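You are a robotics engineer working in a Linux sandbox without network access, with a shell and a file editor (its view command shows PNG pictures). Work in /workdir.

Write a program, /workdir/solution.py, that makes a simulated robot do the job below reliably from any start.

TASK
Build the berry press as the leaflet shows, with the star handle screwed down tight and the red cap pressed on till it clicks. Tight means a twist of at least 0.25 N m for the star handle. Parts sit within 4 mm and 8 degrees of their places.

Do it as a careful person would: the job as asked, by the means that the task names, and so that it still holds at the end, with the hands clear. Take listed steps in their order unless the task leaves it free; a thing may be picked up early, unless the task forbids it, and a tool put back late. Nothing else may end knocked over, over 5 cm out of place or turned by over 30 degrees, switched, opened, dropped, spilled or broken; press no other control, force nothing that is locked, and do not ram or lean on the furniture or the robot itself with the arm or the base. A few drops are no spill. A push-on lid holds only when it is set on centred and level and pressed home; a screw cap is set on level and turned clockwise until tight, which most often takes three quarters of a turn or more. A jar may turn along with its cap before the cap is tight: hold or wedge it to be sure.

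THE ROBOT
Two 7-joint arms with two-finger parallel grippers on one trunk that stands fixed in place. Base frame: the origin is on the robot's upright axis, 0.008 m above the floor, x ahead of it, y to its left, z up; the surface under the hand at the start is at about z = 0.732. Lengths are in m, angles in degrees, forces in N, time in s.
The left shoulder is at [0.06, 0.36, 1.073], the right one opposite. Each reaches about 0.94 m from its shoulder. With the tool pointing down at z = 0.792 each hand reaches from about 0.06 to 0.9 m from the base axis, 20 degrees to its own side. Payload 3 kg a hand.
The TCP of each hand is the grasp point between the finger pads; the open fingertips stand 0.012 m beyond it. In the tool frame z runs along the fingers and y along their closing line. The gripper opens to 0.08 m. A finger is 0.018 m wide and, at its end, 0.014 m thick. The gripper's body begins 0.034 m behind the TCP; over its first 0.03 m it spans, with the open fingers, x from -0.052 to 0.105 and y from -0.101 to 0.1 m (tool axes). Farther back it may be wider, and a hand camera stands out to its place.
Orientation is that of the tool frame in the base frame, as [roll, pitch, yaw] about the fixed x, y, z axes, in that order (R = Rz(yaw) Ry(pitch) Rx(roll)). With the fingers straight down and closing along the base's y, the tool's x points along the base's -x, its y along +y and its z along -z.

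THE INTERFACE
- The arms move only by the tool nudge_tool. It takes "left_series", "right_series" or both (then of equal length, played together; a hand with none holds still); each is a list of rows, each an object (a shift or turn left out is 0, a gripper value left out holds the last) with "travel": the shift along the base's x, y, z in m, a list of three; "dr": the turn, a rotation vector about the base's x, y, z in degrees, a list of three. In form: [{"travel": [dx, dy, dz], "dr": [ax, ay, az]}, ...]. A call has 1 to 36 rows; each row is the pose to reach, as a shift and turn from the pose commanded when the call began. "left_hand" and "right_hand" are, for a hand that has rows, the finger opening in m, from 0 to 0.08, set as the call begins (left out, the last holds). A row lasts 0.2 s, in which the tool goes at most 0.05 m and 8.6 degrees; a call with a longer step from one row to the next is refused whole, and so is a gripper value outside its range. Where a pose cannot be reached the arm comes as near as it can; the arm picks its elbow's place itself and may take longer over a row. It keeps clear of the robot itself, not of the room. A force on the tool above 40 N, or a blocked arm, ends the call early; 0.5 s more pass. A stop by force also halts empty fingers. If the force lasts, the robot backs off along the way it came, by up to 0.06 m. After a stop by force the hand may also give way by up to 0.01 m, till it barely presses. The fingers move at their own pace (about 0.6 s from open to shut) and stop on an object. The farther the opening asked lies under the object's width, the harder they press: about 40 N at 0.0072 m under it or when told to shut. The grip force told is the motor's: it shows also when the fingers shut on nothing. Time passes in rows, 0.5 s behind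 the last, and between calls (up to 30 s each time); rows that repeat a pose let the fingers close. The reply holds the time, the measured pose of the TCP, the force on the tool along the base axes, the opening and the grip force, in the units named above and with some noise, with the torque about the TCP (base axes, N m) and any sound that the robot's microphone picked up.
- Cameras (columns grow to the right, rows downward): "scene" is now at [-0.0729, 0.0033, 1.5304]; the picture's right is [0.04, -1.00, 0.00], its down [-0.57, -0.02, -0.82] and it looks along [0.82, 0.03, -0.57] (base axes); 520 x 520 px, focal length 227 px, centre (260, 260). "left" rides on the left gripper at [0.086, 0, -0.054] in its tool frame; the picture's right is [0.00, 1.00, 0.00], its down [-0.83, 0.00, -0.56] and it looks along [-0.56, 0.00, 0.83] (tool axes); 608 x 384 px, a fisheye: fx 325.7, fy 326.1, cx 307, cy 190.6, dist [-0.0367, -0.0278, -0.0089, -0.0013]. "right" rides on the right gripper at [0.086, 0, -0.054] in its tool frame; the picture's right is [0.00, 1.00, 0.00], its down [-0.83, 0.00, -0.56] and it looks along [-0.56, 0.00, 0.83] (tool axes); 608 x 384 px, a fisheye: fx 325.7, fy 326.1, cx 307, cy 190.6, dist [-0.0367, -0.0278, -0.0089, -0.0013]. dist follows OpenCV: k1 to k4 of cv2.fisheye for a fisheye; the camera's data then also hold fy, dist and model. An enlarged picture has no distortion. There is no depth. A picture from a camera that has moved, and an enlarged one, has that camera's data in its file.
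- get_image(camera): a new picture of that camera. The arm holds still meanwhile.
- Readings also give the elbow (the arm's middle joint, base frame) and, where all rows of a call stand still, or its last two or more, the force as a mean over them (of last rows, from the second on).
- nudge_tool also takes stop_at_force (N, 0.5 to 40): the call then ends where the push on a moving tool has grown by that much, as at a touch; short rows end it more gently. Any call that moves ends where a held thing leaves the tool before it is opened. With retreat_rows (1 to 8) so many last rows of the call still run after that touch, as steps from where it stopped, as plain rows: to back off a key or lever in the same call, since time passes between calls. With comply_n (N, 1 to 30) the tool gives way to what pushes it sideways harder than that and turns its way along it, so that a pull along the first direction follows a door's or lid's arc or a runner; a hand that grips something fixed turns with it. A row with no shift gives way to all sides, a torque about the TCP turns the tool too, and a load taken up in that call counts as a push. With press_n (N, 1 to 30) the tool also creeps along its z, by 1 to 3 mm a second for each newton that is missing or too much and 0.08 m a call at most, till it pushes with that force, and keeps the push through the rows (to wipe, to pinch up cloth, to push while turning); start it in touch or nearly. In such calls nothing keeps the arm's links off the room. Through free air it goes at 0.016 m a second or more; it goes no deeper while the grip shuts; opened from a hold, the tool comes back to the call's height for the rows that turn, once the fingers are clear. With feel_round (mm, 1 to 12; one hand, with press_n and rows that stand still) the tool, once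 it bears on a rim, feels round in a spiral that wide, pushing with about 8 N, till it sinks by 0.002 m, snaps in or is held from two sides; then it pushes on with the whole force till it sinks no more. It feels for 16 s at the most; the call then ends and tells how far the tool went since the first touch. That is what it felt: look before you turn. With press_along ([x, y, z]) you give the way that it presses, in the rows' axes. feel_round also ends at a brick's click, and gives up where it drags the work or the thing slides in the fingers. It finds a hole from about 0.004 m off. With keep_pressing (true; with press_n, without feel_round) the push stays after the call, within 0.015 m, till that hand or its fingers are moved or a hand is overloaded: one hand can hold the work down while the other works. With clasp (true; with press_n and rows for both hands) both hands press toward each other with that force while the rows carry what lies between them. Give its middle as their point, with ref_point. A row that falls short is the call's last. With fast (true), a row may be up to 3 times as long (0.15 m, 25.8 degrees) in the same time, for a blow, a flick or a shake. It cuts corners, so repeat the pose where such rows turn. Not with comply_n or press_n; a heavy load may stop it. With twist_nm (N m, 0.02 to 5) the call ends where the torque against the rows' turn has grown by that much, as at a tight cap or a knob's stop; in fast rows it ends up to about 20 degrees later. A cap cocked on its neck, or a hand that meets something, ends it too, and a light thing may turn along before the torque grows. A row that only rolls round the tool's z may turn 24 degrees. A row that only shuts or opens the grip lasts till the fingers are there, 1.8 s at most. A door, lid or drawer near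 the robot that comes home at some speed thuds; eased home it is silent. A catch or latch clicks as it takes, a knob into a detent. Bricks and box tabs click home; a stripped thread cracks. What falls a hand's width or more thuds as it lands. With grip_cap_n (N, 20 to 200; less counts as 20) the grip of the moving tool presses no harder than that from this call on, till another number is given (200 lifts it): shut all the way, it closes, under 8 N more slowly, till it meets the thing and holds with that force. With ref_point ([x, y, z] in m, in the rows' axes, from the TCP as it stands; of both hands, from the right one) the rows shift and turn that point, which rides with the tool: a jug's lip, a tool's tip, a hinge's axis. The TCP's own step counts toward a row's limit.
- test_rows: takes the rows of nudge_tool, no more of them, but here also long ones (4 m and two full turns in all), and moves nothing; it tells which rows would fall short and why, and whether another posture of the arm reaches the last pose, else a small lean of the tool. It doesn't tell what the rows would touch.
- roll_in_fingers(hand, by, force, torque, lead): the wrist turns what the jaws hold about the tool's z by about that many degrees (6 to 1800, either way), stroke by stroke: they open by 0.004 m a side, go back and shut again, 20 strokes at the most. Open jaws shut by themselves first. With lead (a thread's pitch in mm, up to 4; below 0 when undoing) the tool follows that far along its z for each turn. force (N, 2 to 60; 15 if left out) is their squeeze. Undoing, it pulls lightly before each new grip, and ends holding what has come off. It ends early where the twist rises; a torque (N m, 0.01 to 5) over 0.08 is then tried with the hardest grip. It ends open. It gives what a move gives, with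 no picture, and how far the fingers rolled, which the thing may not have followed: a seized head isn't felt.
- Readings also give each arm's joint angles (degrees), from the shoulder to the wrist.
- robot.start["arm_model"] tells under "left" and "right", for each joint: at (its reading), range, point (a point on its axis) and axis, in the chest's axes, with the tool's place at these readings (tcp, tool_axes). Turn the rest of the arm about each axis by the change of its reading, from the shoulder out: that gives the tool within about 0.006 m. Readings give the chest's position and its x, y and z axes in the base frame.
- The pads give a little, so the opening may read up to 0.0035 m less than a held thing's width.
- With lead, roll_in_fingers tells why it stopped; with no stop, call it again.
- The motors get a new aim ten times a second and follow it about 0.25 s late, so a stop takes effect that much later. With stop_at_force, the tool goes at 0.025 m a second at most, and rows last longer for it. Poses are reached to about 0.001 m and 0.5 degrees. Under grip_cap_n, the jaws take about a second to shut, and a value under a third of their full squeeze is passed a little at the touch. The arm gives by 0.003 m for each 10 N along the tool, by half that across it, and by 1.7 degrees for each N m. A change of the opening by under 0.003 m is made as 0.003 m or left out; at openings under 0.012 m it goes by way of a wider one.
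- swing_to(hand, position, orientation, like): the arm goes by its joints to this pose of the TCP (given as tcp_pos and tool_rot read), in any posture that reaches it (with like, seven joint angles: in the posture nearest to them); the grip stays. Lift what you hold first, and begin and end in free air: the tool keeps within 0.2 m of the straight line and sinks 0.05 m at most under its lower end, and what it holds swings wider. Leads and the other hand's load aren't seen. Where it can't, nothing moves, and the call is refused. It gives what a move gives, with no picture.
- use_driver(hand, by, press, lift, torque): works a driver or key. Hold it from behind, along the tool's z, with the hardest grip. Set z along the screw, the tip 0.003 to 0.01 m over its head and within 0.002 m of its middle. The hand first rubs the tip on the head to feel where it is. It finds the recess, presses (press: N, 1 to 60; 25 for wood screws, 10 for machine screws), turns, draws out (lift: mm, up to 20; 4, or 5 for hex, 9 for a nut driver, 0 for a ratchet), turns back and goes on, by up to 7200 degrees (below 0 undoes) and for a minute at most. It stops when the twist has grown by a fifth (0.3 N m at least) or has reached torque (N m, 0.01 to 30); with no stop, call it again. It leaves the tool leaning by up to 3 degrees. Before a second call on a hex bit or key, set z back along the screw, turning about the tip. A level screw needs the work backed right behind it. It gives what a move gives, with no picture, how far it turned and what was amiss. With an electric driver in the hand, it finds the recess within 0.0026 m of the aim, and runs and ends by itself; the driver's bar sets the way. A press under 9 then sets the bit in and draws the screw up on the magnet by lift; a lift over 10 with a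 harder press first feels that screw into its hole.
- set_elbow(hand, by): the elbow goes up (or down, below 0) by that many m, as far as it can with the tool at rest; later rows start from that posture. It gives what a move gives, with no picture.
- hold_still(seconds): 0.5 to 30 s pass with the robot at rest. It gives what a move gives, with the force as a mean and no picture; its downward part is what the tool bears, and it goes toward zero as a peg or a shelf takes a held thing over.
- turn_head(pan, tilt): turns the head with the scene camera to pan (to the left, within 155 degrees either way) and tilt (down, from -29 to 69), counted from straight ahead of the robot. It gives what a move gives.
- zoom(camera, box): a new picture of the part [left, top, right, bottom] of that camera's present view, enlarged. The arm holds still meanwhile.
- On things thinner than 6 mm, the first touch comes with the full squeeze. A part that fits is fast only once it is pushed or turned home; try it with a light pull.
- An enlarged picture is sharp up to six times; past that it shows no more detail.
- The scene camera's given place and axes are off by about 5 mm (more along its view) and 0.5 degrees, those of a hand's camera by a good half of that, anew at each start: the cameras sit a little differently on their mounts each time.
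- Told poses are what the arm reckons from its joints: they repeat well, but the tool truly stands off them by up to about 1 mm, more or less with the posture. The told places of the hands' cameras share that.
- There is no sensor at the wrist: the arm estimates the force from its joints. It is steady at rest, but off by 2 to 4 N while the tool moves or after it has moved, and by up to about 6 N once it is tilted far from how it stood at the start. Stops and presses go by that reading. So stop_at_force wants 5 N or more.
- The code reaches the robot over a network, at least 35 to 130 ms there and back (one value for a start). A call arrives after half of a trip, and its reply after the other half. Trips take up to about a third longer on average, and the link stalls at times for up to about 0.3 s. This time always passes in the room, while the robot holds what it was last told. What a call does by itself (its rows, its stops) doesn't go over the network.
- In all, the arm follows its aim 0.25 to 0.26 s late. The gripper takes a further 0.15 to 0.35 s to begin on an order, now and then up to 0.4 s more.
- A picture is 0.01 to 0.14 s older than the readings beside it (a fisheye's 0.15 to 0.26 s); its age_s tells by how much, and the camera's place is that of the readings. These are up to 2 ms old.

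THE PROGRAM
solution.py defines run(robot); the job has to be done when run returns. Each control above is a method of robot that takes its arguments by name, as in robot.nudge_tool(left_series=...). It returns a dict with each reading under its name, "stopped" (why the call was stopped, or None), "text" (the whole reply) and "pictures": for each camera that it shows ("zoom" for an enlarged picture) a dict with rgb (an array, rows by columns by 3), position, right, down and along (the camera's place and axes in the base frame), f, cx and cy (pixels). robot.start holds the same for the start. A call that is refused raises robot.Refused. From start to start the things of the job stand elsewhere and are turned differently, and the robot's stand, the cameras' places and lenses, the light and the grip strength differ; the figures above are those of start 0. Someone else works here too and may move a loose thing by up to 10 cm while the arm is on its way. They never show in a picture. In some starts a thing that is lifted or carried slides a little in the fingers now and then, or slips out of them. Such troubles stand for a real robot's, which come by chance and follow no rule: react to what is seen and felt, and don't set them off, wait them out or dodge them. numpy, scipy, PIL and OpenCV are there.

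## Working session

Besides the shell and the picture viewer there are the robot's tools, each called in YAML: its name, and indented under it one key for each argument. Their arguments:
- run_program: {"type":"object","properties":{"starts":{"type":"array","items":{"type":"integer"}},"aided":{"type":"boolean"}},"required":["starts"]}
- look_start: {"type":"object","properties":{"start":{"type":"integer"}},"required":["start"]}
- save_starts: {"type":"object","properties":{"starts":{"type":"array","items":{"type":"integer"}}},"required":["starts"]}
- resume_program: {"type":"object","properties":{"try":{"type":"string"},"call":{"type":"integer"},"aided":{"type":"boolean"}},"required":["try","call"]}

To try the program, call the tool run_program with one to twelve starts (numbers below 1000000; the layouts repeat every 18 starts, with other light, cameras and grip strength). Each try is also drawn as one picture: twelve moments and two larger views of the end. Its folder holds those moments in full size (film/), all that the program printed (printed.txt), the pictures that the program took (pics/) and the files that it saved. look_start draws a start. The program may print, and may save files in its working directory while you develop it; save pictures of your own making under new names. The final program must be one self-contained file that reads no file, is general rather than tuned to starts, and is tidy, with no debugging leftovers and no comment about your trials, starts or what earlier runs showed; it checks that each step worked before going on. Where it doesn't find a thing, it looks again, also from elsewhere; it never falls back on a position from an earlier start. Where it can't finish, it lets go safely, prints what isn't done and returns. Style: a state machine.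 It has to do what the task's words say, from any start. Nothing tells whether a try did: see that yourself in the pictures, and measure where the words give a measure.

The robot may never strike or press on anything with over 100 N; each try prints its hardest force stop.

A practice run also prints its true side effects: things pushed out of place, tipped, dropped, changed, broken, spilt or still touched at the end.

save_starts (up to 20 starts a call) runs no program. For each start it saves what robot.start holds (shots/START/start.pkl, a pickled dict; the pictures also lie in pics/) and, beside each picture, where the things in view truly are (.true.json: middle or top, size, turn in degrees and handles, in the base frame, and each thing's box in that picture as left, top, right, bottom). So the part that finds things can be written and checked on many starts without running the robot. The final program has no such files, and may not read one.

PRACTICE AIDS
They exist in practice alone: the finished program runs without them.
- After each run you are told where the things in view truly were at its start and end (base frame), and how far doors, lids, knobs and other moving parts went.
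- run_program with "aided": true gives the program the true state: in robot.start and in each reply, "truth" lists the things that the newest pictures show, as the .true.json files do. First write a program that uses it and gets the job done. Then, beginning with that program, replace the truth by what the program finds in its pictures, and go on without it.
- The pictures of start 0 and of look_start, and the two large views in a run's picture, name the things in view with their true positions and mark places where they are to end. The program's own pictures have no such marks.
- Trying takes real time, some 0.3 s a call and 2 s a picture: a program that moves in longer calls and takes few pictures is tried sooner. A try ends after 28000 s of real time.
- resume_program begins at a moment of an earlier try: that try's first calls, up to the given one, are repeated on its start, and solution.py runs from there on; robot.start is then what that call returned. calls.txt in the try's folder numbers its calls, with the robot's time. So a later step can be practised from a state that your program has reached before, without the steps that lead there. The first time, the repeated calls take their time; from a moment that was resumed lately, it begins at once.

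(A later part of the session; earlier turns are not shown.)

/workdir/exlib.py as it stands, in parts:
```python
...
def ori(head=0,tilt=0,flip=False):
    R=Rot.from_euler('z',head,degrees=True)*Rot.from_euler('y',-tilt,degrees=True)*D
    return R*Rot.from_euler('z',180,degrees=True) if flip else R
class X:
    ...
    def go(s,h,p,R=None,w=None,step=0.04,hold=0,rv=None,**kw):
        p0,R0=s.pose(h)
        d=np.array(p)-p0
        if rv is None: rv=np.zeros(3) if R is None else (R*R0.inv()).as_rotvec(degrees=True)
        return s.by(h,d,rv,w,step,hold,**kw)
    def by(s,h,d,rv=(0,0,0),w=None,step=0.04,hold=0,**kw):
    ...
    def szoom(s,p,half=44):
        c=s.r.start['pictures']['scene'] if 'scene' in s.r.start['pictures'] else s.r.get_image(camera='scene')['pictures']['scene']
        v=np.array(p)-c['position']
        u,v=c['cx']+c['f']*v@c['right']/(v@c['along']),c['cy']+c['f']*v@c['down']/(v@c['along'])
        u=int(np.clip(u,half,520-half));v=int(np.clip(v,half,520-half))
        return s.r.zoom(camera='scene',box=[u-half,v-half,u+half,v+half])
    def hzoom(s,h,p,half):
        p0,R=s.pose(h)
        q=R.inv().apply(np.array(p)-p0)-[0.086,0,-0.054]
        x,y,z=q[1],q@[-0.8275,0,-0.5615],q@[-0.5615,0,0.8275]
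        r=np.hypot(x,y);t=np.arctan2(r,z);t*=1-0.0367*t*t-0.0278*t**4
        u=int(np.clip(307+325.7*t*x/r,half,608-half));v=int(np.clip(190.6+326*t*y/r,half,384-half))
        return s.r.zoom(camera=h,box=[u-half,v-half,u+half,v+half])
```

save_starts:
  starts: [44,45,46,47,48,49,50,51,52,53,55,56,57,58,59,60,61,76,94,112]

```text
shots/44: start.pkl, pics/000_scene.true.json, pics/000_right.true.json, pics/000_left.true.json
shots/45: start.pkl, pics/000_scene.true.json, pics/000_right.true.json, pics/000_left.true.json
shots/46: start.pkl, pics/000_scene.true.json, pics/000_right.true.json, pics/000_left.true.json
shots/47: start.pkl, pics/000_scene.true.json, pics/000_right.true.json, pics/000_left.true.json
shots/48: start.pkl, pics/000_scene.true.json, pics/000_right.true.json, pics/000_left.true.json
shots/49: start.pkl, pics/000_scene.true.json, pics/000_right.true.json, pics/000_left.true.json
shots/50: start.pkl, pics/000_scene.true.json, pics/000_right.true.json, pics/000_left.true.json
shots/51: start.pkl, pics/000_scene.true.json, pics/000_right.true.json, pics/000_left.true.json
shots/52: start.pkl, pics/000_scene.true.json, pics/000_right.true.json, pics/000_left.true.json
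shots/53: start.pkl, pics/000_scene.true.json, pics/000_right.true.json, pics/000_left.true.json
shots/55: start.pkl, pics/000_scene.true.json, pics/000_right.true.json, pics/000_left.true.json
shots/56: start.pkl, pics/000_scene.true.json, pics/000_right.true.json, pics/000_left.true.json
shots/57: start.pkl, pics/000_scene.true.json, pics/000_right.true.json, pics/000_left.true.json
shots/58: start.pkl, pics/000_scene.true.json, pics/000_right.true.json, pics/000_left.true.json
shots/59: start.pkl, pics/000_scene.true.json, pics/000_right.true.json, pics/000_left.true.json
shots/60: start.pkl, pics/000_scene.true.json, pics/000_right.true.json, pics/000_left.true.json
shots/61: start.pkl, pics/000_scene.true.json, pics/000_right.true.json, pics/000_left.true.json
shots/76: start.pkl, pics/000_scene.true.json, pics/000_right.true.json, pics/000_left.true.json
shots/94: start.pkl, pics/000_scene.true.json, pics/000_right.true.json, pics/000_left.true.json
shots/112: start.pkl, pics/000_scene.true.json, pics/000_right.true.json, pics/000_left.true.json
```

```bash
cd /workdir; cat > tab3.py <<'E'
import json,os,numpy as np
for s in sorted(map(int,os.listdir('shots')),key=lambda s:(s%18,s)):
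    th={}
    for c in ['scene','left','right']:
        for t in json.load(open(f'shots/{s}/pics/000_{c}.true.json'))['things']:
            th[(t['name'],tuple(t['centre']))]=t
    pan=[t for t in th.values() if 'pan' in t['name']][0]
    a=np.radians(pan['yaw']); p=np.array(pan['centre'][:2])+0.012*np.array([-np.sin(a),np.cos(a)])
    L=np.array([.06,.36]);R=np.array([.06,-.36])
    far=max(np.linalg.norm(t['centre'][:2]-L) for t in th.values() if 'stave' in t['name'])
    o=' '.join(f"{t['name'].split()[-1]} {np.linalg.norm(t['centre'][:2]-(L if 'cap' in t['name'] else R)):.2f}" for t in th.values() if t['name'].split()[-1] in('hoop','plate','block','washer','handle','cap'))
    print(s%18,s,p.round(3),pan['foot_top_z'][0],pan['yaw'],'L %.3f R %.3f'%(np.linalg.norm(p-L),np.linalg.norm(p-R)),'stave %.2f'%far,o)
E
python3 tab3.py
```

```text
0 0 [0.666 0.004] 0.741 -84.0 L 0.703 R 0.707 stave 0.67 hoop 0.70 plate 0.68 block 0.57 washer 0.58 handle 0.53 cap 0.48
0 18 [0.666 0.004] 0.747 -84.0 L 0.703 R 0.707 stave 0.67 hoop 0.70 plate 0.68 block 0.57 washer 0.58 handle 0.53 cap 0.48
0 36 [0.666 0.004] 0.743 -84.0 L 0.703 R 0.707 stave 0.67 hoop 0.70 plate 0.68 block 0.57 washer 0.58 handle 0.53 cap 0.48
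0 50004 [0.666 0.004] 0.742 -84.0 L 0.703 R 0.707 stave 0.67 hoop 0.70 plate 0.68 block 0.57 washer 0.58 handle 0.53 cap 0.48
1 1 [0.751 0.09 ] 0.746 -86.0 L 0.742 R 0.824 stave 0.74 hoop 0.80 plate 0.82 block 0.67 washer 0.67 handle 0.58 cap 0.57
1 19 [0.705 0.037] 0.753 -86.0 L 0.721 R 0.757 stave 0.70 hoop 0.74 plate 0.77 block 0.60 washer 0.62 handle 0.53 cap 0.53
1 37 [0.705 0.037] 0.752 -86.0 L 0.721 R 0.757 stave 0.70 hoop 0.74 plate 0.77 block 0.60 washer 0.62 handle 0.53 cap 0.53
1 55 [0.743 0.19 ] 0.746 -86.0 L 0.704 R 0.877 stave 0.72 hoop 0.84 plate 0.84 block 0.71 washer 0.70 handle 0.59 cap 0.57
2 2 [ 0.653 -0.022] 0.748 174.0 L 0.705 R 0.682 stave 0.70 hoop 0.66 plate 0.65 block 0.43 washer 0.55 handle 0.55 cap 0.65
2 20 [ 0.653 -0.022] 0.748 174.0 L 0.705 R 0.682 stave 0.70 hoop 0.66 plate 0.65 block 0.43 washer 0.55 handle 0.55 cap 0.65
2 38 [ 0.653 -0.022] 0.746 174.0 L 0.705 R 0.682 stave 0.70 hoop 0.66 plate 0.65 block 0.43 washer 0.55 handle 0.55 cap 0.65
2 56 [ 0.753 -0.031] 0.744 174.0 L 0.795 R 0.767 stave 0.80 hoop 0.75 plate 0.75 block 0.53 washer 0.65 handle 0.65 cap 0.74
3 3 [0.708 0.09 ] 0.742 -92.0 L 0.702 R 0.789 stave 0.71 hoop 0.76 plate 0.66 block 0.60 washer 0.66 handle 0.55 cap 0.64
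3 21 [0.756 0.039] 0.741 -92.0 L 0.767 R 0.802 stave 0.77 hoop 0.79 plate 0.70 block 0.62 washer 0.69 handle 0.59 cap 0.69
3 39 [0.756 0.039] 0.747 -92.0 L 0.767 R 0.802 stave 0.77 hoop 0.80 plate 0.70 block 0.62 washer 0.69 handle 0.59 cap 0.69
3 57 [0.756 0.039] 0.756 -92.0 L 0.767 R 0.802 stave 0.77 hoop 0.79 plate 0.70 block 0.62 washer 0.69 handle 0.59 cap 0.69
4 4 [0.803 0.043] 0.742 -93.0 L 0.808 R 0.845 stave 0.82 hoop 0.81 plate 0.76 block 0.68 washer 0.62 handle 0.69 cap 0.75
4 22 [ 0.797 -0.057] 0.741 -93.0 L 0.847 R 0.797 stave 0.84 hoop 0.79 plate 0.76 block 0.64 washer 0.61 handle 0.67
4 40 [0.65  0.002] 0.756 -93.0 L 0.690 R 0.692 stave 0.68 hoop 0.66 plate 0.61 block 0.52 washer 0.46 handle 0.53 cap 0.60
4 58 [0.703 0.049] 0.744 -93.0 L 0.714 R 0.762 stave 0.72 hoop 0.72 plate 0.66 block 0.59 washer 0.52 handle 0.59
4 76 [0.65  0.002] 0.755 -93.0 L 0.690 R 0.692 stave 0.68 hoop 0.66 plate 0.61 block 0.52 washer 0.46 handle 0.53 cap 0.60
4 94 [0.703 0.049] 0.746 -93.0 L 0.714 R 0.762 stave 0.72 hoop 0.72 plate 0.66 block 0.59 washer 0.52 handle 0.59 cap 0.65
4 112 [0.703 0.049] 0.745 -93.0 L 0.714 R 0.762 stave 0.72 hoop 0.72 plate 0.66 block 0.59 washer 0.52 handle 0.59 cap 0.65
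5 5 [ 0.663 -0.081] 0.741 -95.0 L 0.747 R 0.664 stave 0.73 hoop 0.64 plate 0.61 block 0.54 washer 0.48 handle 0.64 cap 0.76
5 23 [ 0.663 -0.081] 0.74 -95.0 L 0.747 R 0.664 stave 0.73 hoop 0.64 plate 0.61 block 0.54 washer 0.48 handle 0.64 cap 0.76
5 41 [ 0.668 -0.031] 0.747 -95.0 L 0.723 R 0.691 stave 0.71 hoop 0.66 plate 0.60 block 0.55 washer 0.50 handle 0.64 cap 0.76
5 59 [ 0.668 -0.031] 0.751 -95.0 L 0.723 R 0.691 stave 0.71 hoop 0.66 plate 0.60 block 0.55 washer 0.50 handle 0.64 cap 0.76
6 6 [ 0.659 -0.012] 0.746 -95.0 L 0.705 R 0.693 stave 0.70 hoop 0.65 plate 0.65 block 0.44 washer 0.55 handle 0.56 cap 0.71
6 24 [ 0.705 -0.066] 0.756 -95.0 L 0.773 R 0.709 stave 0.76 hoop 0.69 plate 0.70 block 0.48 washer 0.59 handle 0.59 cap 0.75
6 42 [ 0.659 -0.012] 0.747 -95.0 L 0.705 R 0.693 stave 0.70 hoop 0.65 plate 0.65 block 0.44 washer 0.55 handle 0.56 cap 0.71
6 60 [ 0.659 -0.012] 0.752 -95.0 L 0.705 R 0.693 stave 0.69 hoop 0.66 plate 0.65 block 0.44 washer 0.55 handle 0.56 cap 0.70
7 7 [ 0.715 -0.127] 0.75 -96.0 L 0.816 R 0.695 stave 0.79 hoop 0.69 plate 0.69 block 0.56 washer 0.50 handle 0.53 cap 0.57
7 25 [0.786 0.067] 0.753 -96.0 L 0.783 R 0.842 stave 0.80 hoop 0.79 plate 0.75 block 0.68 washer 0.60 handle 0.59 cap 0.64
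7 43 [ 0.715 -0.127] 0.75 -96.0 L 0.816 R 0.695 stave 0.79 hoop 0.69 plate 0.69 block 0.56 washer 0.50 handle 0.53 cap 0.57
7 61 [0.741 0.122] 0.752 -96.0 L 0.721 R 0.834 stave 0.76 hoop 0.76 plate 0.71 block 0.66 washer 0.58 handle 0.55 cap 0.61
8 8 [ 0.708 -0.061] 0.742 -94.0 L 0.773 R 0.714 stave 0.76 hoop 0.69 plate 0.67 block 0.54 washer 0.68 handle 0.57 cap 0.61
8 26 [ 0.708 -0.061] 0.756 -94.0 L 0.773 R 0.714 stave 0.76 hoop 0.69 plate 0.67 block 0.54 washer 0.68 handle 0.57 cap 0.61
8 44 [ 0.708 -0.061] 0.745 -94.0 L 0.773 R 0.714 stave 0.76 hoop 0.69 plate 0.67 block 0.54 washer 0.68 handle 0.57 cap 0.61
9 9 [0.685 0.034] 0.751 96.0 L 0.705 R 0.739 stave 0.76 hoop 0.74 plate 0.71 block 0.61 washer 0.52 handle 0.62 cap 0.58
9 27 [0.685 0.034] 0.751 96.0 L 0.705 R 0.739 stave 0.76 hoop 0.74 plate 0.71 block 0.61 washer 0.52 handle 0.62 cap 0.58
9 45 [0.685 0.033] 0.757 96.0 L 0.706 R 0.738 stave 0.76 hoop 0.74 plate 0.71 block 0.61 washer 0.52 handle 0.62 cap 0.58
10 10 [0.584 0.097] 0.739 3.0 L 0.587 R 0.696 stave 0.63 hoop 0.66 plate 0.60 block 0.52 washer 0.45 handle 0.42 cap 0.42
10 28 [0.632 0.046] 0.749 3.0 L 0.653 R 0.702 stave 0.69 hoop 0.69 plate 0.64 block 0.54 washer 0.48 handle 0.47 cap 0.47
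10 46 [0.635 0.146] 0.755 3.0 L 0.614 R 0.766 stave 0.67 hoop 0.73 plate 0.65 block 0.59 washer 0.51 handle 0.48 cap 0.47
10 1000 [0.632 0.046] 0.751 3.0 L 0.653 R 0.702 stave 0.69 hoop 0.69 plate 0.64 block 0.54 washer 0.48 handle 0.47 cap 0.47
11 11 [ 0.688 -0.051] 0.756 -174.0 L 0.751 R 0.700 stave 0.69 hoop 0.70 plate 0.71 block 0.54 washer 0.52 handle 0.48 cap 0.74
11 29 [0.836 0.005] 0.75 -174.0 L 0.854 R 0.858 stave 0.81 hoop 0.86 plate 0.85 block 0.70 washer 0.68 handle 0.62
11 47 [0.836 0.005] 0.75 -174.0 L 0.854 R 0.858 stave 0.81 hoop 0.86 plate 0.85 block 0.70 washer 0.68 handle 0.62 cap 0.88
12 12 [0.658 0.051] 0.752 -92.0 L 0.673 R 0.725 stave 0.67 hoop 0.68 plate 0.61 block 0.54 washer 0.72 handle 0.50 cap 0.61
12 30 [0.658 0.051] 0.746 -92.0 L 0.673 R 0.725 stave 0.67 hoop 0.68 plate 0.61 block 0.54 washer 0.72 handle 0.50 cap 0.61
12 48 [0.658 0.051] 0.757 -92.0 L 0.673 R 0.725 stave 0.67 hoop 0.68 plate 0.61 block 0.54 washer 0.72 handle 0.50 cap 0.61
13 13 [0.692 0.118] 0.758 -93.0 L 0.677 R 0.793 stave 0.70 hoop 0.76 plate 0.71 block 0.65 washer 0.58 handle 0.59 cap 0.65
13 31 [ 0.684 -0.032] 0.755 -93.0 L 0.737 R 0.705 stave 0.72 hoop 0.71 plate 0.69 block 0.60 washer 0.57 handle 0.56 cap 0.62
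13 49 [ 0.684 -0.032] 0.747 -93.0 L 0.737 R 0.705 stave 0.72 hoop 0.71 plate 0.69 block 0.60 washer 0.57 handle 0.56 cap 0.62
14 14 [0.664 0.026] 0.755 -94.0 L 0.690 R 0.717 stave 0.69 hoop 0.67 plate 0.62 block 0.53 washer 0.58 handle 0.48 cap 0.74
14 32 [0.664 0.026] 0.752 -94.0 L 0.690 R 0.717 stave 0.69 hoop 0.67 plate 0.62 block 0.53 washer 0.58 handle 0.48 cap 0.74
14 50 [0.664 0.026] 0.747 -94.0 L 0.690 R 0.717 stave 0.69 hoop 0.67 plate 0.62 block 0.53 washer 0.58 handle 0.48 cap 0.74
15 15 [0.631 0.06 ] 0.747 -90.0 L 0.645 R 0.709 stave 0.67 hoop 0.74 plate 0.71 block 0.61 washer 0.57 handle 0.60 cap 0.51
15 33 [0.631 0.059] 0.741 -90.0 L 0.645 R 0.708 stave 0.67 hoop 0.74 plate 0.71 block 0.61 washer 0.57 handle 0.60 cap 0.51
15 51 [0.631 0.059] 0.758 -90.0 L 0.645 R 0.708 stave 0.67 hoop 0.74 plate 0.71 block 0.61 washer 0.57 handle 0.60 cap 0.51
16 16 [ 0.704 -0.057] 0.745 -89.0 L 0.767 R 0.712 stave 0.74 hoop 0.71 plate 0.74 block 0.67 washer 0.52 handle 0.63
16 34 [ 0.704 -0.057] 0.75 -89.0 L 0.767 R 0.712 stave 0.74 hoop 0.71 plate 0.74 block 0.67 washer 0.52 handle 0.63 cap 0.76
16 52 [ 0.653 -0.008] 0.757 -89.0 L 0.698 R 0.690 stave 0.67 hoop 0.67 plate 0.69 block 0.67 washer 0.48 handle 0.58 cap 0.70
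17 17 [0.668 0.16 ] 0.758 77.0 L 0.640 R 0.800 stave 0.69 hoop 0.80 plate 0.75 block 0.60 washer 0.68 handle 0.63 cap 0.62
17 35 [0.574 0.054] 0.752 77.0 L 0.599 R 0.660 stave 0.62 hoop 0.67 plate 0.63 block 0.48 washer 0.58 handle 0.51 cap 0.51
17 53 [ 0.587 -0.145] 0.744 77.0 L 0.730 R 0.569 stave 0.70 hoop 0.64 plate 0.64 block 0.47 washer 0.63 handle 0.54 cap 0.55
```

```bash
mkdir -p /workdir/dev; cd /workdir/dev; cat > meas.py <<'E'
import json,numpy as np,cv2,sys
from scipy.spatial.transform import Rotation as Rot
from scipy.optimize import least_squares
from PIL import Image
def load(f):
    c=json.load(open(f+'.json')); c['rgb']=np.array(Image.open(f+'.png').convert('RGB')); return c
def proj(c,P,e):
    R=np.array([c['right'],c['down'],c['along']]); q=Rot.from_rotvec(e[3:]).apply((P-c['position'])@R.T-e[:3])
    return q[:,:2]/q[:,2:]*c['f']+[c['cx']-.5,c['cy']-.5]
def circ(r,z,n=60,c=(0,0)):
    a=np.arange(n)*2*np.pi/n
    return np.c_[c[0]+r*np.cos(a),c[1]+r*np.sin(a),z+0*a,-np.sin(a),np.cos(a),0*a]
def seg(a,b,n=6):
    a=np.array(a,float);b=np.array(b,float);t=(np.arange(n)[:,None]+.5)/n
    return np.c_[a+t*(b-a),np.tile((b-a)/np.linalg.norm(b-a),(n,1))]
def sides(r,z0,z1,eye,c=(0,0),n=8):
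    d=eye[:2]-c;L=np.linalg.norm(d);a=np.arctan2(d[1],d[0]);b=np.arccos(min(1,r/L))
    return np.vstack([seg([c[0]+r*np.cos(a+s*b),c[1]+r*np.sin(a+s*b),z0],[c[0]+r*np.cos(a+s*b),c[1]+r*np.sin(a+s*b),z1],n) for s in(1,-1)])
def fit(views,cams,model,par,out,sig=(12,8,6,4,3,2,1.5,1.2,1),E0=None,pw=1):
    names=list(par);nc=max(cams)+1
    x=np.r_[[par[k] for k in names],np.zeros(6*nc) if E0 is None else E0];x0=x.copy()
    def pts(x,i):
        p=dict(zip(names,x));e=x[len(names)+6*cams[i]:][:6]
        R=Rot.from_euler('zxy',[p.get('yaw',0),p.get('rx',0),p.get('ry',0)]).as_matrix();t=np.array([p['x'],p['y'],p.get('z',0.741)])
        m=model(p,(views[i]['position']-t)@R)
        P=m[:,:3]@R.T+t;u=proj(views[i],P,e);d=proj(views[i],P+1e-4*m[:,3:]@R.T,e)-u
        d/=np.linalg.norm(d,axis=1)[:,None]
        return u,np.c_[-d[:,1],d[:,0]]
    G=[]
    for v in views:
        im=cv2.GaussianBlur(np.log(v['rgb'].astype(np.float32)+15),(0,0),1.0);G.append((cv2.Sobel(im,-1,1,0)/8,cv2.Sobel(im,-1,0,1)/8))
    for s in sig:
        obs=[]
        for i in range(len(views)):
            u,n=pts(x,i);ds=np.arange(-3*s,3*s+.1,.25)
            U=(u[:,None]+ds[None,:,None]*n[:,None]).astype(np.float32)
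            gx,gy=[cv2.remap(g,U[...,0],U[...,1],cv2.INTER_CUBIC) for g in G[i]]
            a=np.linalg.norm(gx*n[:,None,:1]+gy*n[:,None,1:],axis=2);b=np.linalg.norm(gx*n[:,None,1:]-gy*n[:,None,:1],axis=2)
            ok=(a>np.roll(a,1,1))&(a>np.roll(a,-1,1))&(a>3*b)&(a>.02);ok[:,0]=ok[:,-1]=False
            w=ok*np.sqrt(a)*np.exp(-.5*(ds/s/1.5)**2);k=w.argmax(1)
            obs.append((u+ds[k][:,None]*n,n,w.max(1)>0))
        def res(x):
            return np.concatenate([((pts(x,i)[0]-o)*n).sum(1)[ok] for i,(o,n,ok) in enumerate(obs)]+[(x-x0)[len(names):]/0.002*pw,(x-x0)[:len(names)]*10])
        r=least_squares(res,x,loss='cauchy',f_scale=s/2,x_scale=1e-3,max_nfev=15);x=r.x
    print({k:round(v,4) for k,v in zip(names,x.tolist())},x[len(names):].round(4),np.median(abs(r.fun)))
    ims=[]
    for i,v in enumerate(views):
        im=v['rgb'].copy()
        for u in pts(x,i)[0]: cv2.circle(im,tuple(np.round(u).astype(int).tolist()),1,(255,0,255),-1)
        ims.append(cv2.resize(im[::-1,::-1],(608,608)))
    while len(ims)%3: ims.append(ims[0]*0)
    Image.fromarray(np.vstack([np.hstack(ims[i:i+3]) for i in range(0,len(ims),3)])).save(out)
    return x[len(names):]
def pan(p,eye):
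    m=[circ(p['ro'],p['zr']),circ(p['ri'],p['zr'])]
    for k in range(8):
        a=k*np.pi/4;r=np.array([np.cos(a),np.sin(a),0]);t=np.array([-r[1],r[0],0]);z=np.array([0,0,p['zo']])
        for rr,w in((p['s0'],p['w']),(p['s1'],p['w']),(p['oo'],.02)): m.append(seg(z+r*rr-t*w,z+r*rr+t*w))
        for s in(1,-1): m.append(seg(z+r*p['s0']+t*s*p['w'],z+r*p['s1']+t*s*p['w'],3))
        if (eye-r*p['oo'])@r>0.03: m.append(seg(r*p['oo']-t*.018+[0,0,p['zf']],r*p['oo']+t*.018+[0,0,p['zf']]))
    for k in range(4):
        a=k*np.pi/2+np.pi/8;c=p['pr']*np.array([np.cos(a),np.sin(a)])
        m+=[circ(p['pp'],p['pz'],10,c),sides(p['pp'],.03,p['pz'],eye,c,5)]
    m+=[sides(p['sr'],.035,.1,eye),sides(p['tr'],.143,.155,eye,n=4),sides(p['tr'],.160,.167,eye,n=3),circ(p['tt'],.17,10)]
    return np.vstack(m)
if __name__=='__main__':
    V=[load('../runs/005_start0/pics/%03d_zoom'%i) for i in(3,6,8,11)]+[load('../runs/003_start0/pics/%03d_zoom'%i) for i in(24,23)]
    E=fit(V,[0,0,0,0,1,1],pan,dict(x=.666,y=.004,z=.741,yaw=np.radians(6),ro=.084,ri=.078,zr=.02,zo=.026,zf=.01,s0=.041,s1=.052,w=.0155,oo=.056,pr=.059,pp=.004,pz=.06,sr=.006,tr=.0045,tt=.003),'../a.png')
    np.save('E.npy',E)
E
time python3 meas.py
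```

```text
Traceback (most recent call last):
  File "/workdir/dev/meas.py", line 68, in <module>
    E=fit(V,[0,0,0,0,1,1],pan,dict(x=.666,y=.004,z=.741,yaw=np.radians(6),ro=.084,ri=.078,zr=.02,zo=.026,zf=.01,s0=.041,s1=.052,w=.0155,oo=.056,pr=.059,pp=.004,pz=.06,sr=.006,tr=.0045,tt=.003),'../a.png')
  File "/workdir/dev/meas.py", line 44, in fit
    r=least_squares(res,x,loss='cauchy',f_scale=s/2,x_scale=1e-3,max_nfev=15);x=r.x
  File "/workdir/dev/meas.py", line 43, in res
    return np.concatenate([((pts(x,i)[0]-o)*n).sum(1)[ok] for i,(o,n,ok) in enumerate(obs)]+[(x-x0)[len(names):]/0.002*pw,(x-x0)[:len(names)]*10])
                             ~~~~~~~~~~~^~
ValueError: operands could not be broadcast together with shapes (438,2) (432,2) 

real	0m1.408s
user	0m1.109s
sys	0m0.216s
```

View /workdir/a.png

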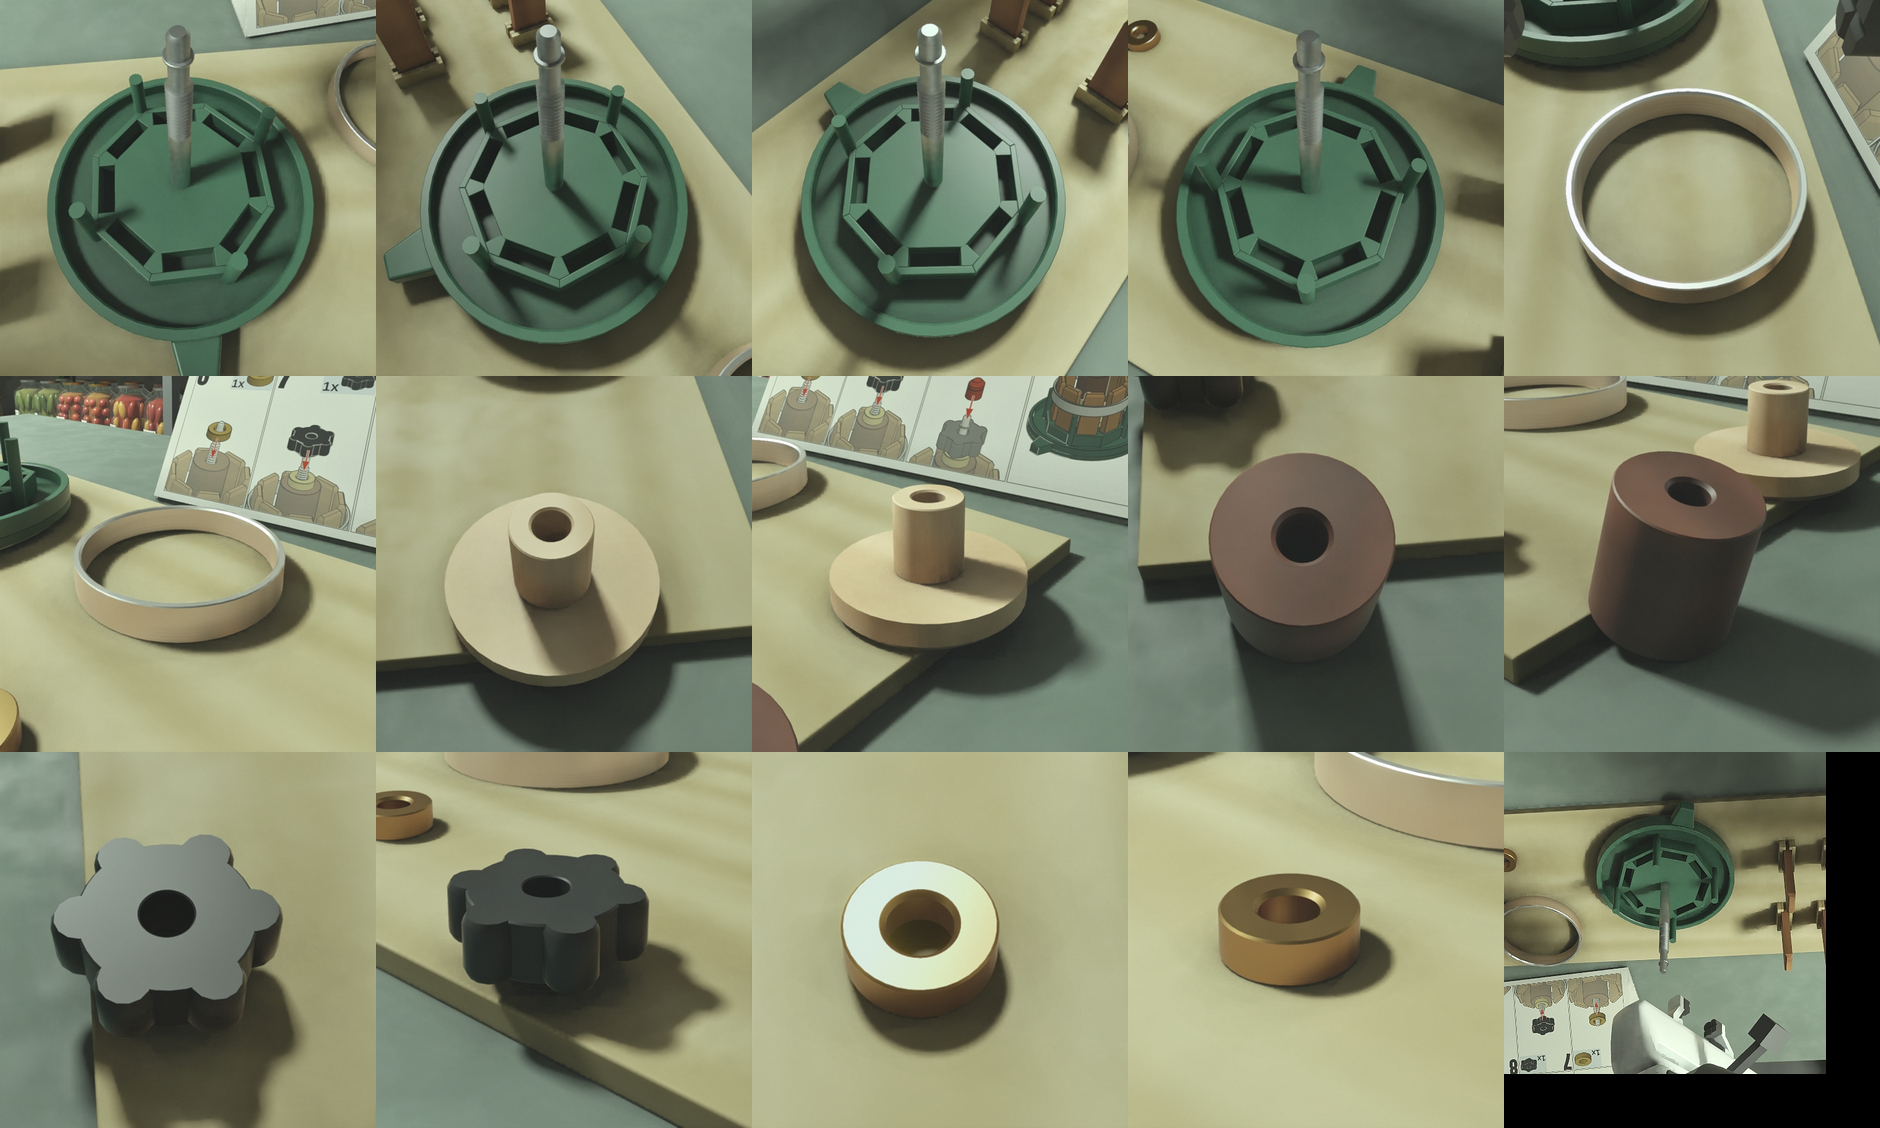

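```bash
cd /workdir/dev; sed -i "s/if (eye-r\*p\['oo'\])@r>0.03: m.append(seg(r\*p\['oo'\]-t\*.018+\[0,0,p\['zf'\]\],r\*p\['oo'\]+t\*.018+\[0,0,p\['zf'\]\]))/zz=p['zf'] if eye@r>0.12 else p['zo']; m.append(seg(r*p['oo']-t*.018+[0,0,zz],r*p['oo']+t*.018+[0,0,zz]))/" meas.py; sed -i 's/(608,608)/(500,500)/' meas.py; time python3 meas.py
```

```text
{'x': 0.666, 'y': 0.005, 'z': 0.764, 'yaw': 0.2308, 'ro': 0.0517, 'ri': 0.0486, 'zr': 0.0795, 'zo': 0.0836, 'zf': 0.0727, 's0': 0.0253, 's1': 0.0314, 'w': 0.0091, 'oo': 0.0338, 'pr': 0.0367, 'pp': 0.0026, 'pz': 0.1058, 'sr': 0.0036, 'tr': 0.0026, 'tt': 0.0018} [-0.01    0.0196  0.0307  0.     -0.0666  0.1026 -0.0106  0.0534  0.0589
  0.0021 -0.1218  0.0167] 0.4798247569682235
real	0m37.307s
user	0m45.125s
sys	0m0.181s
```

```bash
cd /workdir/dev; sed -i "s/circ(p\['ro'\],p\['zr'\])/circ(.0838,p['zr'])/; s/z=.741,yaw=np.radians(6),ro=.084,/yaw=np.radians(6),/; s/'..\/a.png')$/'..\/a.png',pw=5)/" meas.py; time OMP_NUM_THREADS=1 python3 meas.py
```

```text
{'x': 0.6661, 'y': 0.0055, 'yaw': 0.1084, 'ri': 0.0788, 'zr': 0.0234, 'zo': 0.0295, 'zf': 0.0117, 's0': 0.0411, 's1': 0.051, 'w': 0.0149, 'oo': 0.0548, 'pr': 0.0597, 'pp': 0.0042, 'pz': 0.0656, 'sr': 0.0057, 'tr': 0.0042, 'tt': 0.0029} [-0.0048 -0.0002 -0.0004  0.      0.0022  0.0017 -0.0003  0.0012 -0.0005
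  0.0001  0.      0.0049] 0.5283463018934972
real	0m34.620s
user	0m33.227s
sys	0m0.138s
```

View /workdir/a.png

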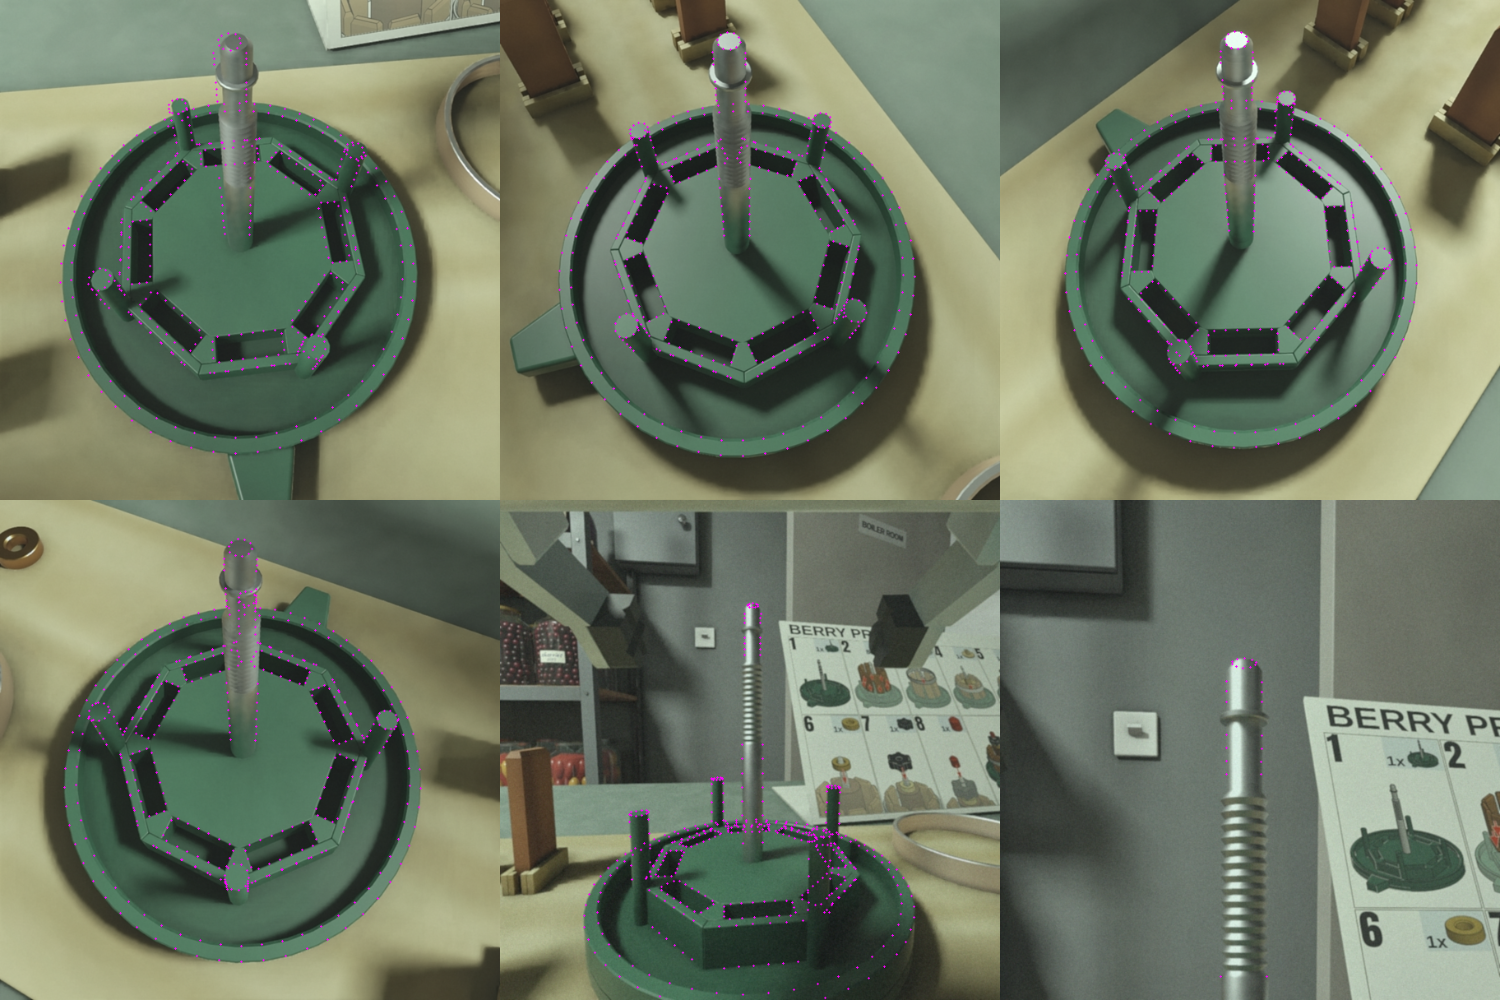

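```bash
cd /workdir; cp exlib.py solution.py; cat >> solution.py <<'E'
def run(robot):
    x=X(robot)
    T={t['name']:t for t in robot.start['truth']}
    P=np.array([0.666,0.004,0.766])
    for rows in ([{'travel':[0.1,0,0]},{'travel':[0.4,0,0]}],[{'travel':[0.1,0,0],'dr':[0,0,90]}],[{'dr':[0,0,-90]},{'dr':[0,0,-170]}]):
        r=robot.test_rows(right_series=rows); print({k:v for k,v in r.items() if k!='truth'})
    x.go('left',[0.45,0.45,1.08])
    for hd,tl,fl,off in ((0,0,0,[0,0,0.19]),(70,0,0,[0,0,0.19]),(140,0,0,[0,0,0.19]),(210,0,0,[0,0,0.19]),(20,40,1,[-0.03,0,0.19])):
        x.go('right',P+off,ori(hd,tl,fl),hold=2)
        x.hzoom('right',P,125)
    x.go('right',[0.6,-0.2,0.96],ori(100,0))
    for n,half in (('basket hoop',130),('pressing plate',100),('spacer block',80),('star handle',70),('thrust washer',55)):
        c=np.array(T[n]['centre'])
        for hd,tl in ((90,0),(45,40)):
            R=ori(hd,tl)
            p=c-R.apply(np.array([0.086,0,-0.054])+0.2*np.array([-0.5615,0,0.8275]))
            p[2]=max(p[2],0.87)
            x.go('right',p,R,hold=2)
            x.hzoom('right',c,half)
    x.go('right',[0.6,-0.2,0.98],ori(45,0))
    print('small moves')
    for d in ([.0005,0,0],[.0005,0,0],[.0005,0,0],[-.0005,0,0],[-.0005,0,0],[-.0005,0,0],[0,.001,0],[0,.001,0],[0,-.001,0],[0,-.001,0],[0,0,.001],[0,0,-.001],[0,0,0],[0,0,-0.02],[0,0,-0.02]):
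        print(d,end=''); x.by('right',d)
    x.go('right',[P[0],P[1],0.98],ori(0,0),w=0.03)
    x.go('right',[P[0],P[1],0.89],ori(0,0),hold=3)
    x.by('right',[0,0,0],w=0,hold=6)
    for i in range(4): x.by('right',[0,0,0.008],step=0.002,hold=4)
    x.by('right',[-0.07,0.02,0],[0,0,50],step=0.004,hold=0)
    x.by('right',[0,0,-0.032],step=0.002,hold=4,stop_at_force=30)
    x.by('right',[0,0,0],w=0.04,hold=5)
    x.by('right',[0,0,0.1])
    r=x.szoom(P)
    print([t for t in r['truth'] if 'pan' in t['name']])
    print(' '*2500)
E
```

```text
(no output)
```

run_program:
  starts: [0]
  aided: true

```text
start 0: the program ran to its end; ended at 90 s after 63 calls; force stops 0; side effects: none; picture: runs/008_start0/film.png
truly, at the start (base frame, m): berry press pan middle [0.654, 0.003, 0.826], turned -84.0 degrees; oak stave middle [0.695, 0.153, 0.786], turned -84.0 degrees; oak stave middle [0.69, 0.205, 0.786], turned -84.0 degrees; oak stave middle [0.685, 0.257, 0.786], turned -84.0 degrees; oak stave middle [0.679, 0.308, 0.786], turned -84.0 degrees; oak stave middle [0.596, 0.143, 0.786], turned -84.0 degrees; oak stave middle [0.591, 0.195, 0.786], turned -84.0 degrees; oak stave middle [0.585, 0.246, 0.786], turned -84.0 degrees; oak stave middle [0.58, 0.298, 0.786], turned -84.0 degrees; basket hoop middle [0.734, -0.169, 0.75], turned -84.0 degrees; pressing plate middle [0.742, -0.358, 0.762], turned -84.0 degrees; spacer block middle [0.625, -0.408, 0.76], turned 82.0 degrees; thrust washer middle [0.616, -0.198, 0.746], turned 47.0 degrees; star handle middle [0.586, -0.315, 0.753], turned 3.0 degrees; spindle cap middle [0.532, 0.273, 0.751], turned -131.0 degrees; berry press leaflet middle [0.951, -0.24, 0.865], turned -78.0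 degrees
truly, at the end (base frame, m): berry press pan middle [0.59, 0.015, 0.826], turned -32.0 degrees; oak stave middle [0.695, 0.153, 0.786], turned -84.0 degrees; oak stave middle [0.69, 0.205, 0.786], turned -84.0 degrees; oak stave middle [0.685, 0.257, 0.786], turned -84.0 degrees; oak stave middle [0.679, 0.308, 0.786], turned -84.0 degrees; oak stave middle [0.596, 0.143, 0.786], turned -84.0 degrees; oak stave middle [0.59, 0.195, 0.786], turned -84.0 degrees; oak stave middle [0.585, 0.246, 0.786], turned -84.0 degrees; oak stave middle [0.58, 0.298, 0.786], turned -84.0 degrees; basket hoop middle [0.734, -0.169, 0.75], turned -84.0 degrees; pressing plate middle [0.742, -0.358, 0.762], turned -84.0 degrees; spacer block middle [0.625, -0.409, 0.76], turned 82.0 degrees; thrust washer middle [0.616, -0.198, 0.746], turned 47.0 degrees; star handle middle [0.586, -0.315, 0.753], turned 3.0 degrees; spindle cap middle [0.532, 0.273, 0.751], turned -131.0 degrees; press parts board middle [0.661, 0.004, 0.744], turned -84.0 degrees
```

```bash
cd /workdir; R=$(ls -d runs/* | tail -1); echo $R; head -3 $R/printed.txt; sed -n '/small moves/,$p' $R/printed.txt | sed 's/ q \[[^]]*\]//' | cut -c1-260; ls $R/pics/*zoom.png | xargs -n1 basename | tr '\n' ' '
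```

```text
runs/008_start0
{'stopped': None, 'text': 'right hand would fall short: row 2 (row 2: the arm is stretched; short by 0.177 m and 0.0 degrees; no clear posture reaches the last pose from here)', 'right hand would fall short': 'row 2 (row 2: the arm is stretched; short by 0.177 m and 0.0 degrees; no clear posture reaches the last pose from here)', 'pictures': {}}
{'stopped': None, 'text': 'every row is in reach', 'every row is in reach': '', 'pictures': {}}
{'stopped': None, 'text': 'right hand would fall short: row 2 (row 2: joint 2, 7 at its end (1 is at the shoulder); short by 0.0 m and 15.0 degrees; another posture of the arm reaches the last pose)', 'right hand would fall short': 'row 2 (row 2: joint 2, 7 at its end (1 is at the shoulder); short by 0.0 m and 15.0 degrees; another posture of the arm reaches the last pose)', 'pictures': {}}
small moves
[0.0005, 0, 0] 48.3 right [0.6005, -0.1992, 0.9796] [-180.0, 0.1, -135.0] F [1.2, -0.6, -0.8] T [0.16, 0.0, 0.02] w 0.0799 0.0 None []
[0.0005, 0, 0] 49.1 right [0.6015, -0.199, 0.9797] [-180.0, 0.1, -135.0] F [1.1, -0.7, -0.6] T [0.11, -0.01, 0.06] w 0.0799 0.0 None []
[0.0005, 0, 0] 49.9 right [0.6015, -0.1991, 0.9796] [-180.0, 0.1, -135.0] F [1.2, -0.8, -0.6] T [0.12, 0.0, 0.06] w 0.0799 0.3 None []
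[-0.0005, 0, 0] 50.7 right [0.6015, -0.1991, 0.9796] [-180.0, 0.1, -135.0] F [1.2, -0.8, -0.6] T [0.12, 0.0, 0.06] w 0.0799 0.0 None []
[-0.0005, 0, 0] 51.5 right [0.6003, -0.1992, 0.9794] [-180.0, 0.1, -135.0] F [1.2, -0.7, -0.4] T [0.18, 0.02, 0.09] w 0.0799 0.0 None []
[-0.0005, 0, 0] 52.3 right [0.6004, -0.1992, 0.9795] [-180.0, 0.1, -135.0] F [1.2, -0.7, -0.3] T [0.17, 0.02, 0.09] w 0.0799 0.1 None []
[0, 0.001, 0] 53.1 right [0.6004, -0.1992, 0.9795] [-180.0, 0.1, -135.0] F [1.1, -0.7, -0.3] T [0.17, 0.03, 0.09] w 0.0799 0.0 None []
[0, 0.001, 0] 53.9 right [0.6003, -0.1976, 0.9794] [-180.0, 0.1, -135.0] F [1.0, -1.0, -0.5] T [0.19, -0.02, 0.07] w 0.0799 0.0 None []
[0, -0.001, 0] 54.7 right [0.6004, -0.1988, 0.9792] [-180.0, 0.1, -135.1] F [0.8, -0.9, -0.1] T [0.16, 0.01, 0.08] w 0.0799 0.0 None []
[0, -0.001, 0] 55.5 right [0.6004, -0.1999, 0.9797] [-180.0, 0.1, -135.1] F [0.7, -0.4, 0.3] T [0.09, 0.03, 0.07] w 0.0799 0.0 None []
[0, 0, 0.001] 56.3 right [0.6004, -0.1999, 0.9809] [180.0, 0.1, -135.0] F [0.5, -0.2, -0.1] T [0.04, 0.01, 0.03] w 0.0799 0.0 None []
[0, 0, -0.001] 57.1 right [0.6004, -0.1998, 0.9799] [180.0, 0.1, -135.0] F [0.7, -0.4, 0.2] T [0.05, 0.04, 0.02] w 0.0799 0.2 None []
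[0, 0, 0] 57.9 right [0.6005, -0.1998, 0.9799] [180.0, 0.1, -135.0] F [0.8, -0.4, 0.2] T [0.06, 0.04, 0.02] w 0.0799 0.1 None []
[0, 0, -0.02] 58.7 right [0.6, -0.1996, 0.9598] [-180.0, 0.1, -135.1] F [0.2, -0.4, -0.2] T [0.11, -0.1, 0.05] w 0.0799 0.1 None []
[0, 0, -0.02] 59.5 right [0.6003, -0.199, 0.9402] [-180.0, 0.1, -135.0] F [0.6, -1.3, -0.3] T [0.24, 0.0, 0.11] w 0.0799 0.1 None []
 61.3 right [0.666, 0.0027, 0.9798] [-180.0, 0.3, 179.8] F [1.0, -0.4, -1.7] T [-0.03, 0.03, 0.05] w 0.0298 0.0 None []
 63.1 right [0.6661, 0.0044, 0.8894] [-180.0, -0.3, -179.6] F [1.0, -0.4, -0.1] T [-0.1, 0.07, 0.11] w 0.0298 0.0 None []
 65.7 right [0.666, 0.0042, 0.8895] [-179.9, -0.3, -179.6] F [1.0, -1.3, 0.1] T [-0.11, 0.09, 0.11] w 0.0111 40.2 None []
 68.1 right [0.6659, 0.0041, 0.8896] [-179.9, -0.5, -179.7] F [5.5, 2.7, -15.1] T [-0.09, 0.0, 0.07] w 0.0111 39.7 None []
 70.5 right [0.6657, 0.0045, 0.8947] [-179.9, -0.5, -179.6] F [0.5, -0.3, -29.1] T [-0.11, -0.09, 0.05] w 0.0109 39.8 None []
 73.7 right [0.6661, 0.0043, 0.914] [-179.9, -0.4, -179.6] F [0.8, -0.4, -29.7] T [0.1, -0.06, 0.06] w 0.0109 40.3 None []
 76.1 right [0.6661, 0.0049, 0.9222] [-179.9, -0.5, -179.6] F [0.6, -0.4, -29.2] T [0.13, -0.09, -0.06] w 0.0109 39.8 None []
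 80.5 right [0.5963, 0.0246, 0.9224] [179.9, -0.2, -130.2] F [1.3, -0.3, -28.1] T [0.03, -0.04, 0.09] w 0.0108 39.9 None []
 85.4 right [0.5957, 0.0249, 0.8929] [179.8, -0.2, -129.6] F [0.0, 1.1, -22.8] T [0.21, -0.11, 0.09] w 0.0108 40.3 None []
 89.2 right [0.5952, 0.0242, 0.8907] [179.8, -0.2, -129.6] F [0.4, 0.0, 0.1] T [0.04, 0.01, 0.12] w 0.0398 0.1 None []
 90.4 right [0.596, 0.024, 0.9901] [179.8, -0.2, -129.6] F [0.3, -0.1, -2.2] T [0.0, 0.0, -0.04] w 0.0398 0.0 None []
[{'name': 'berry press pan', 'centre': [0.59, 0.015, 0.826], 'size': [0.168, 0.192, 0.17], 'yaw': -32.0, 'tilt': 0, 'foot_top_z': [0.741, 0.911]}]
                                                                                                                                                                                                                                                                    
006_zoom.png 009_zoom.png 011_zoom.png 014_zoom.png 016_zoom.png 020_zoom.png 022_zoom.png 025_zoom.png 027_zoom.png 030_zoom.png 032_zoom.png 035_zoom.png 037_zoom.png 040_zoom.png 042_zoom.png 077_zoom.png 
```

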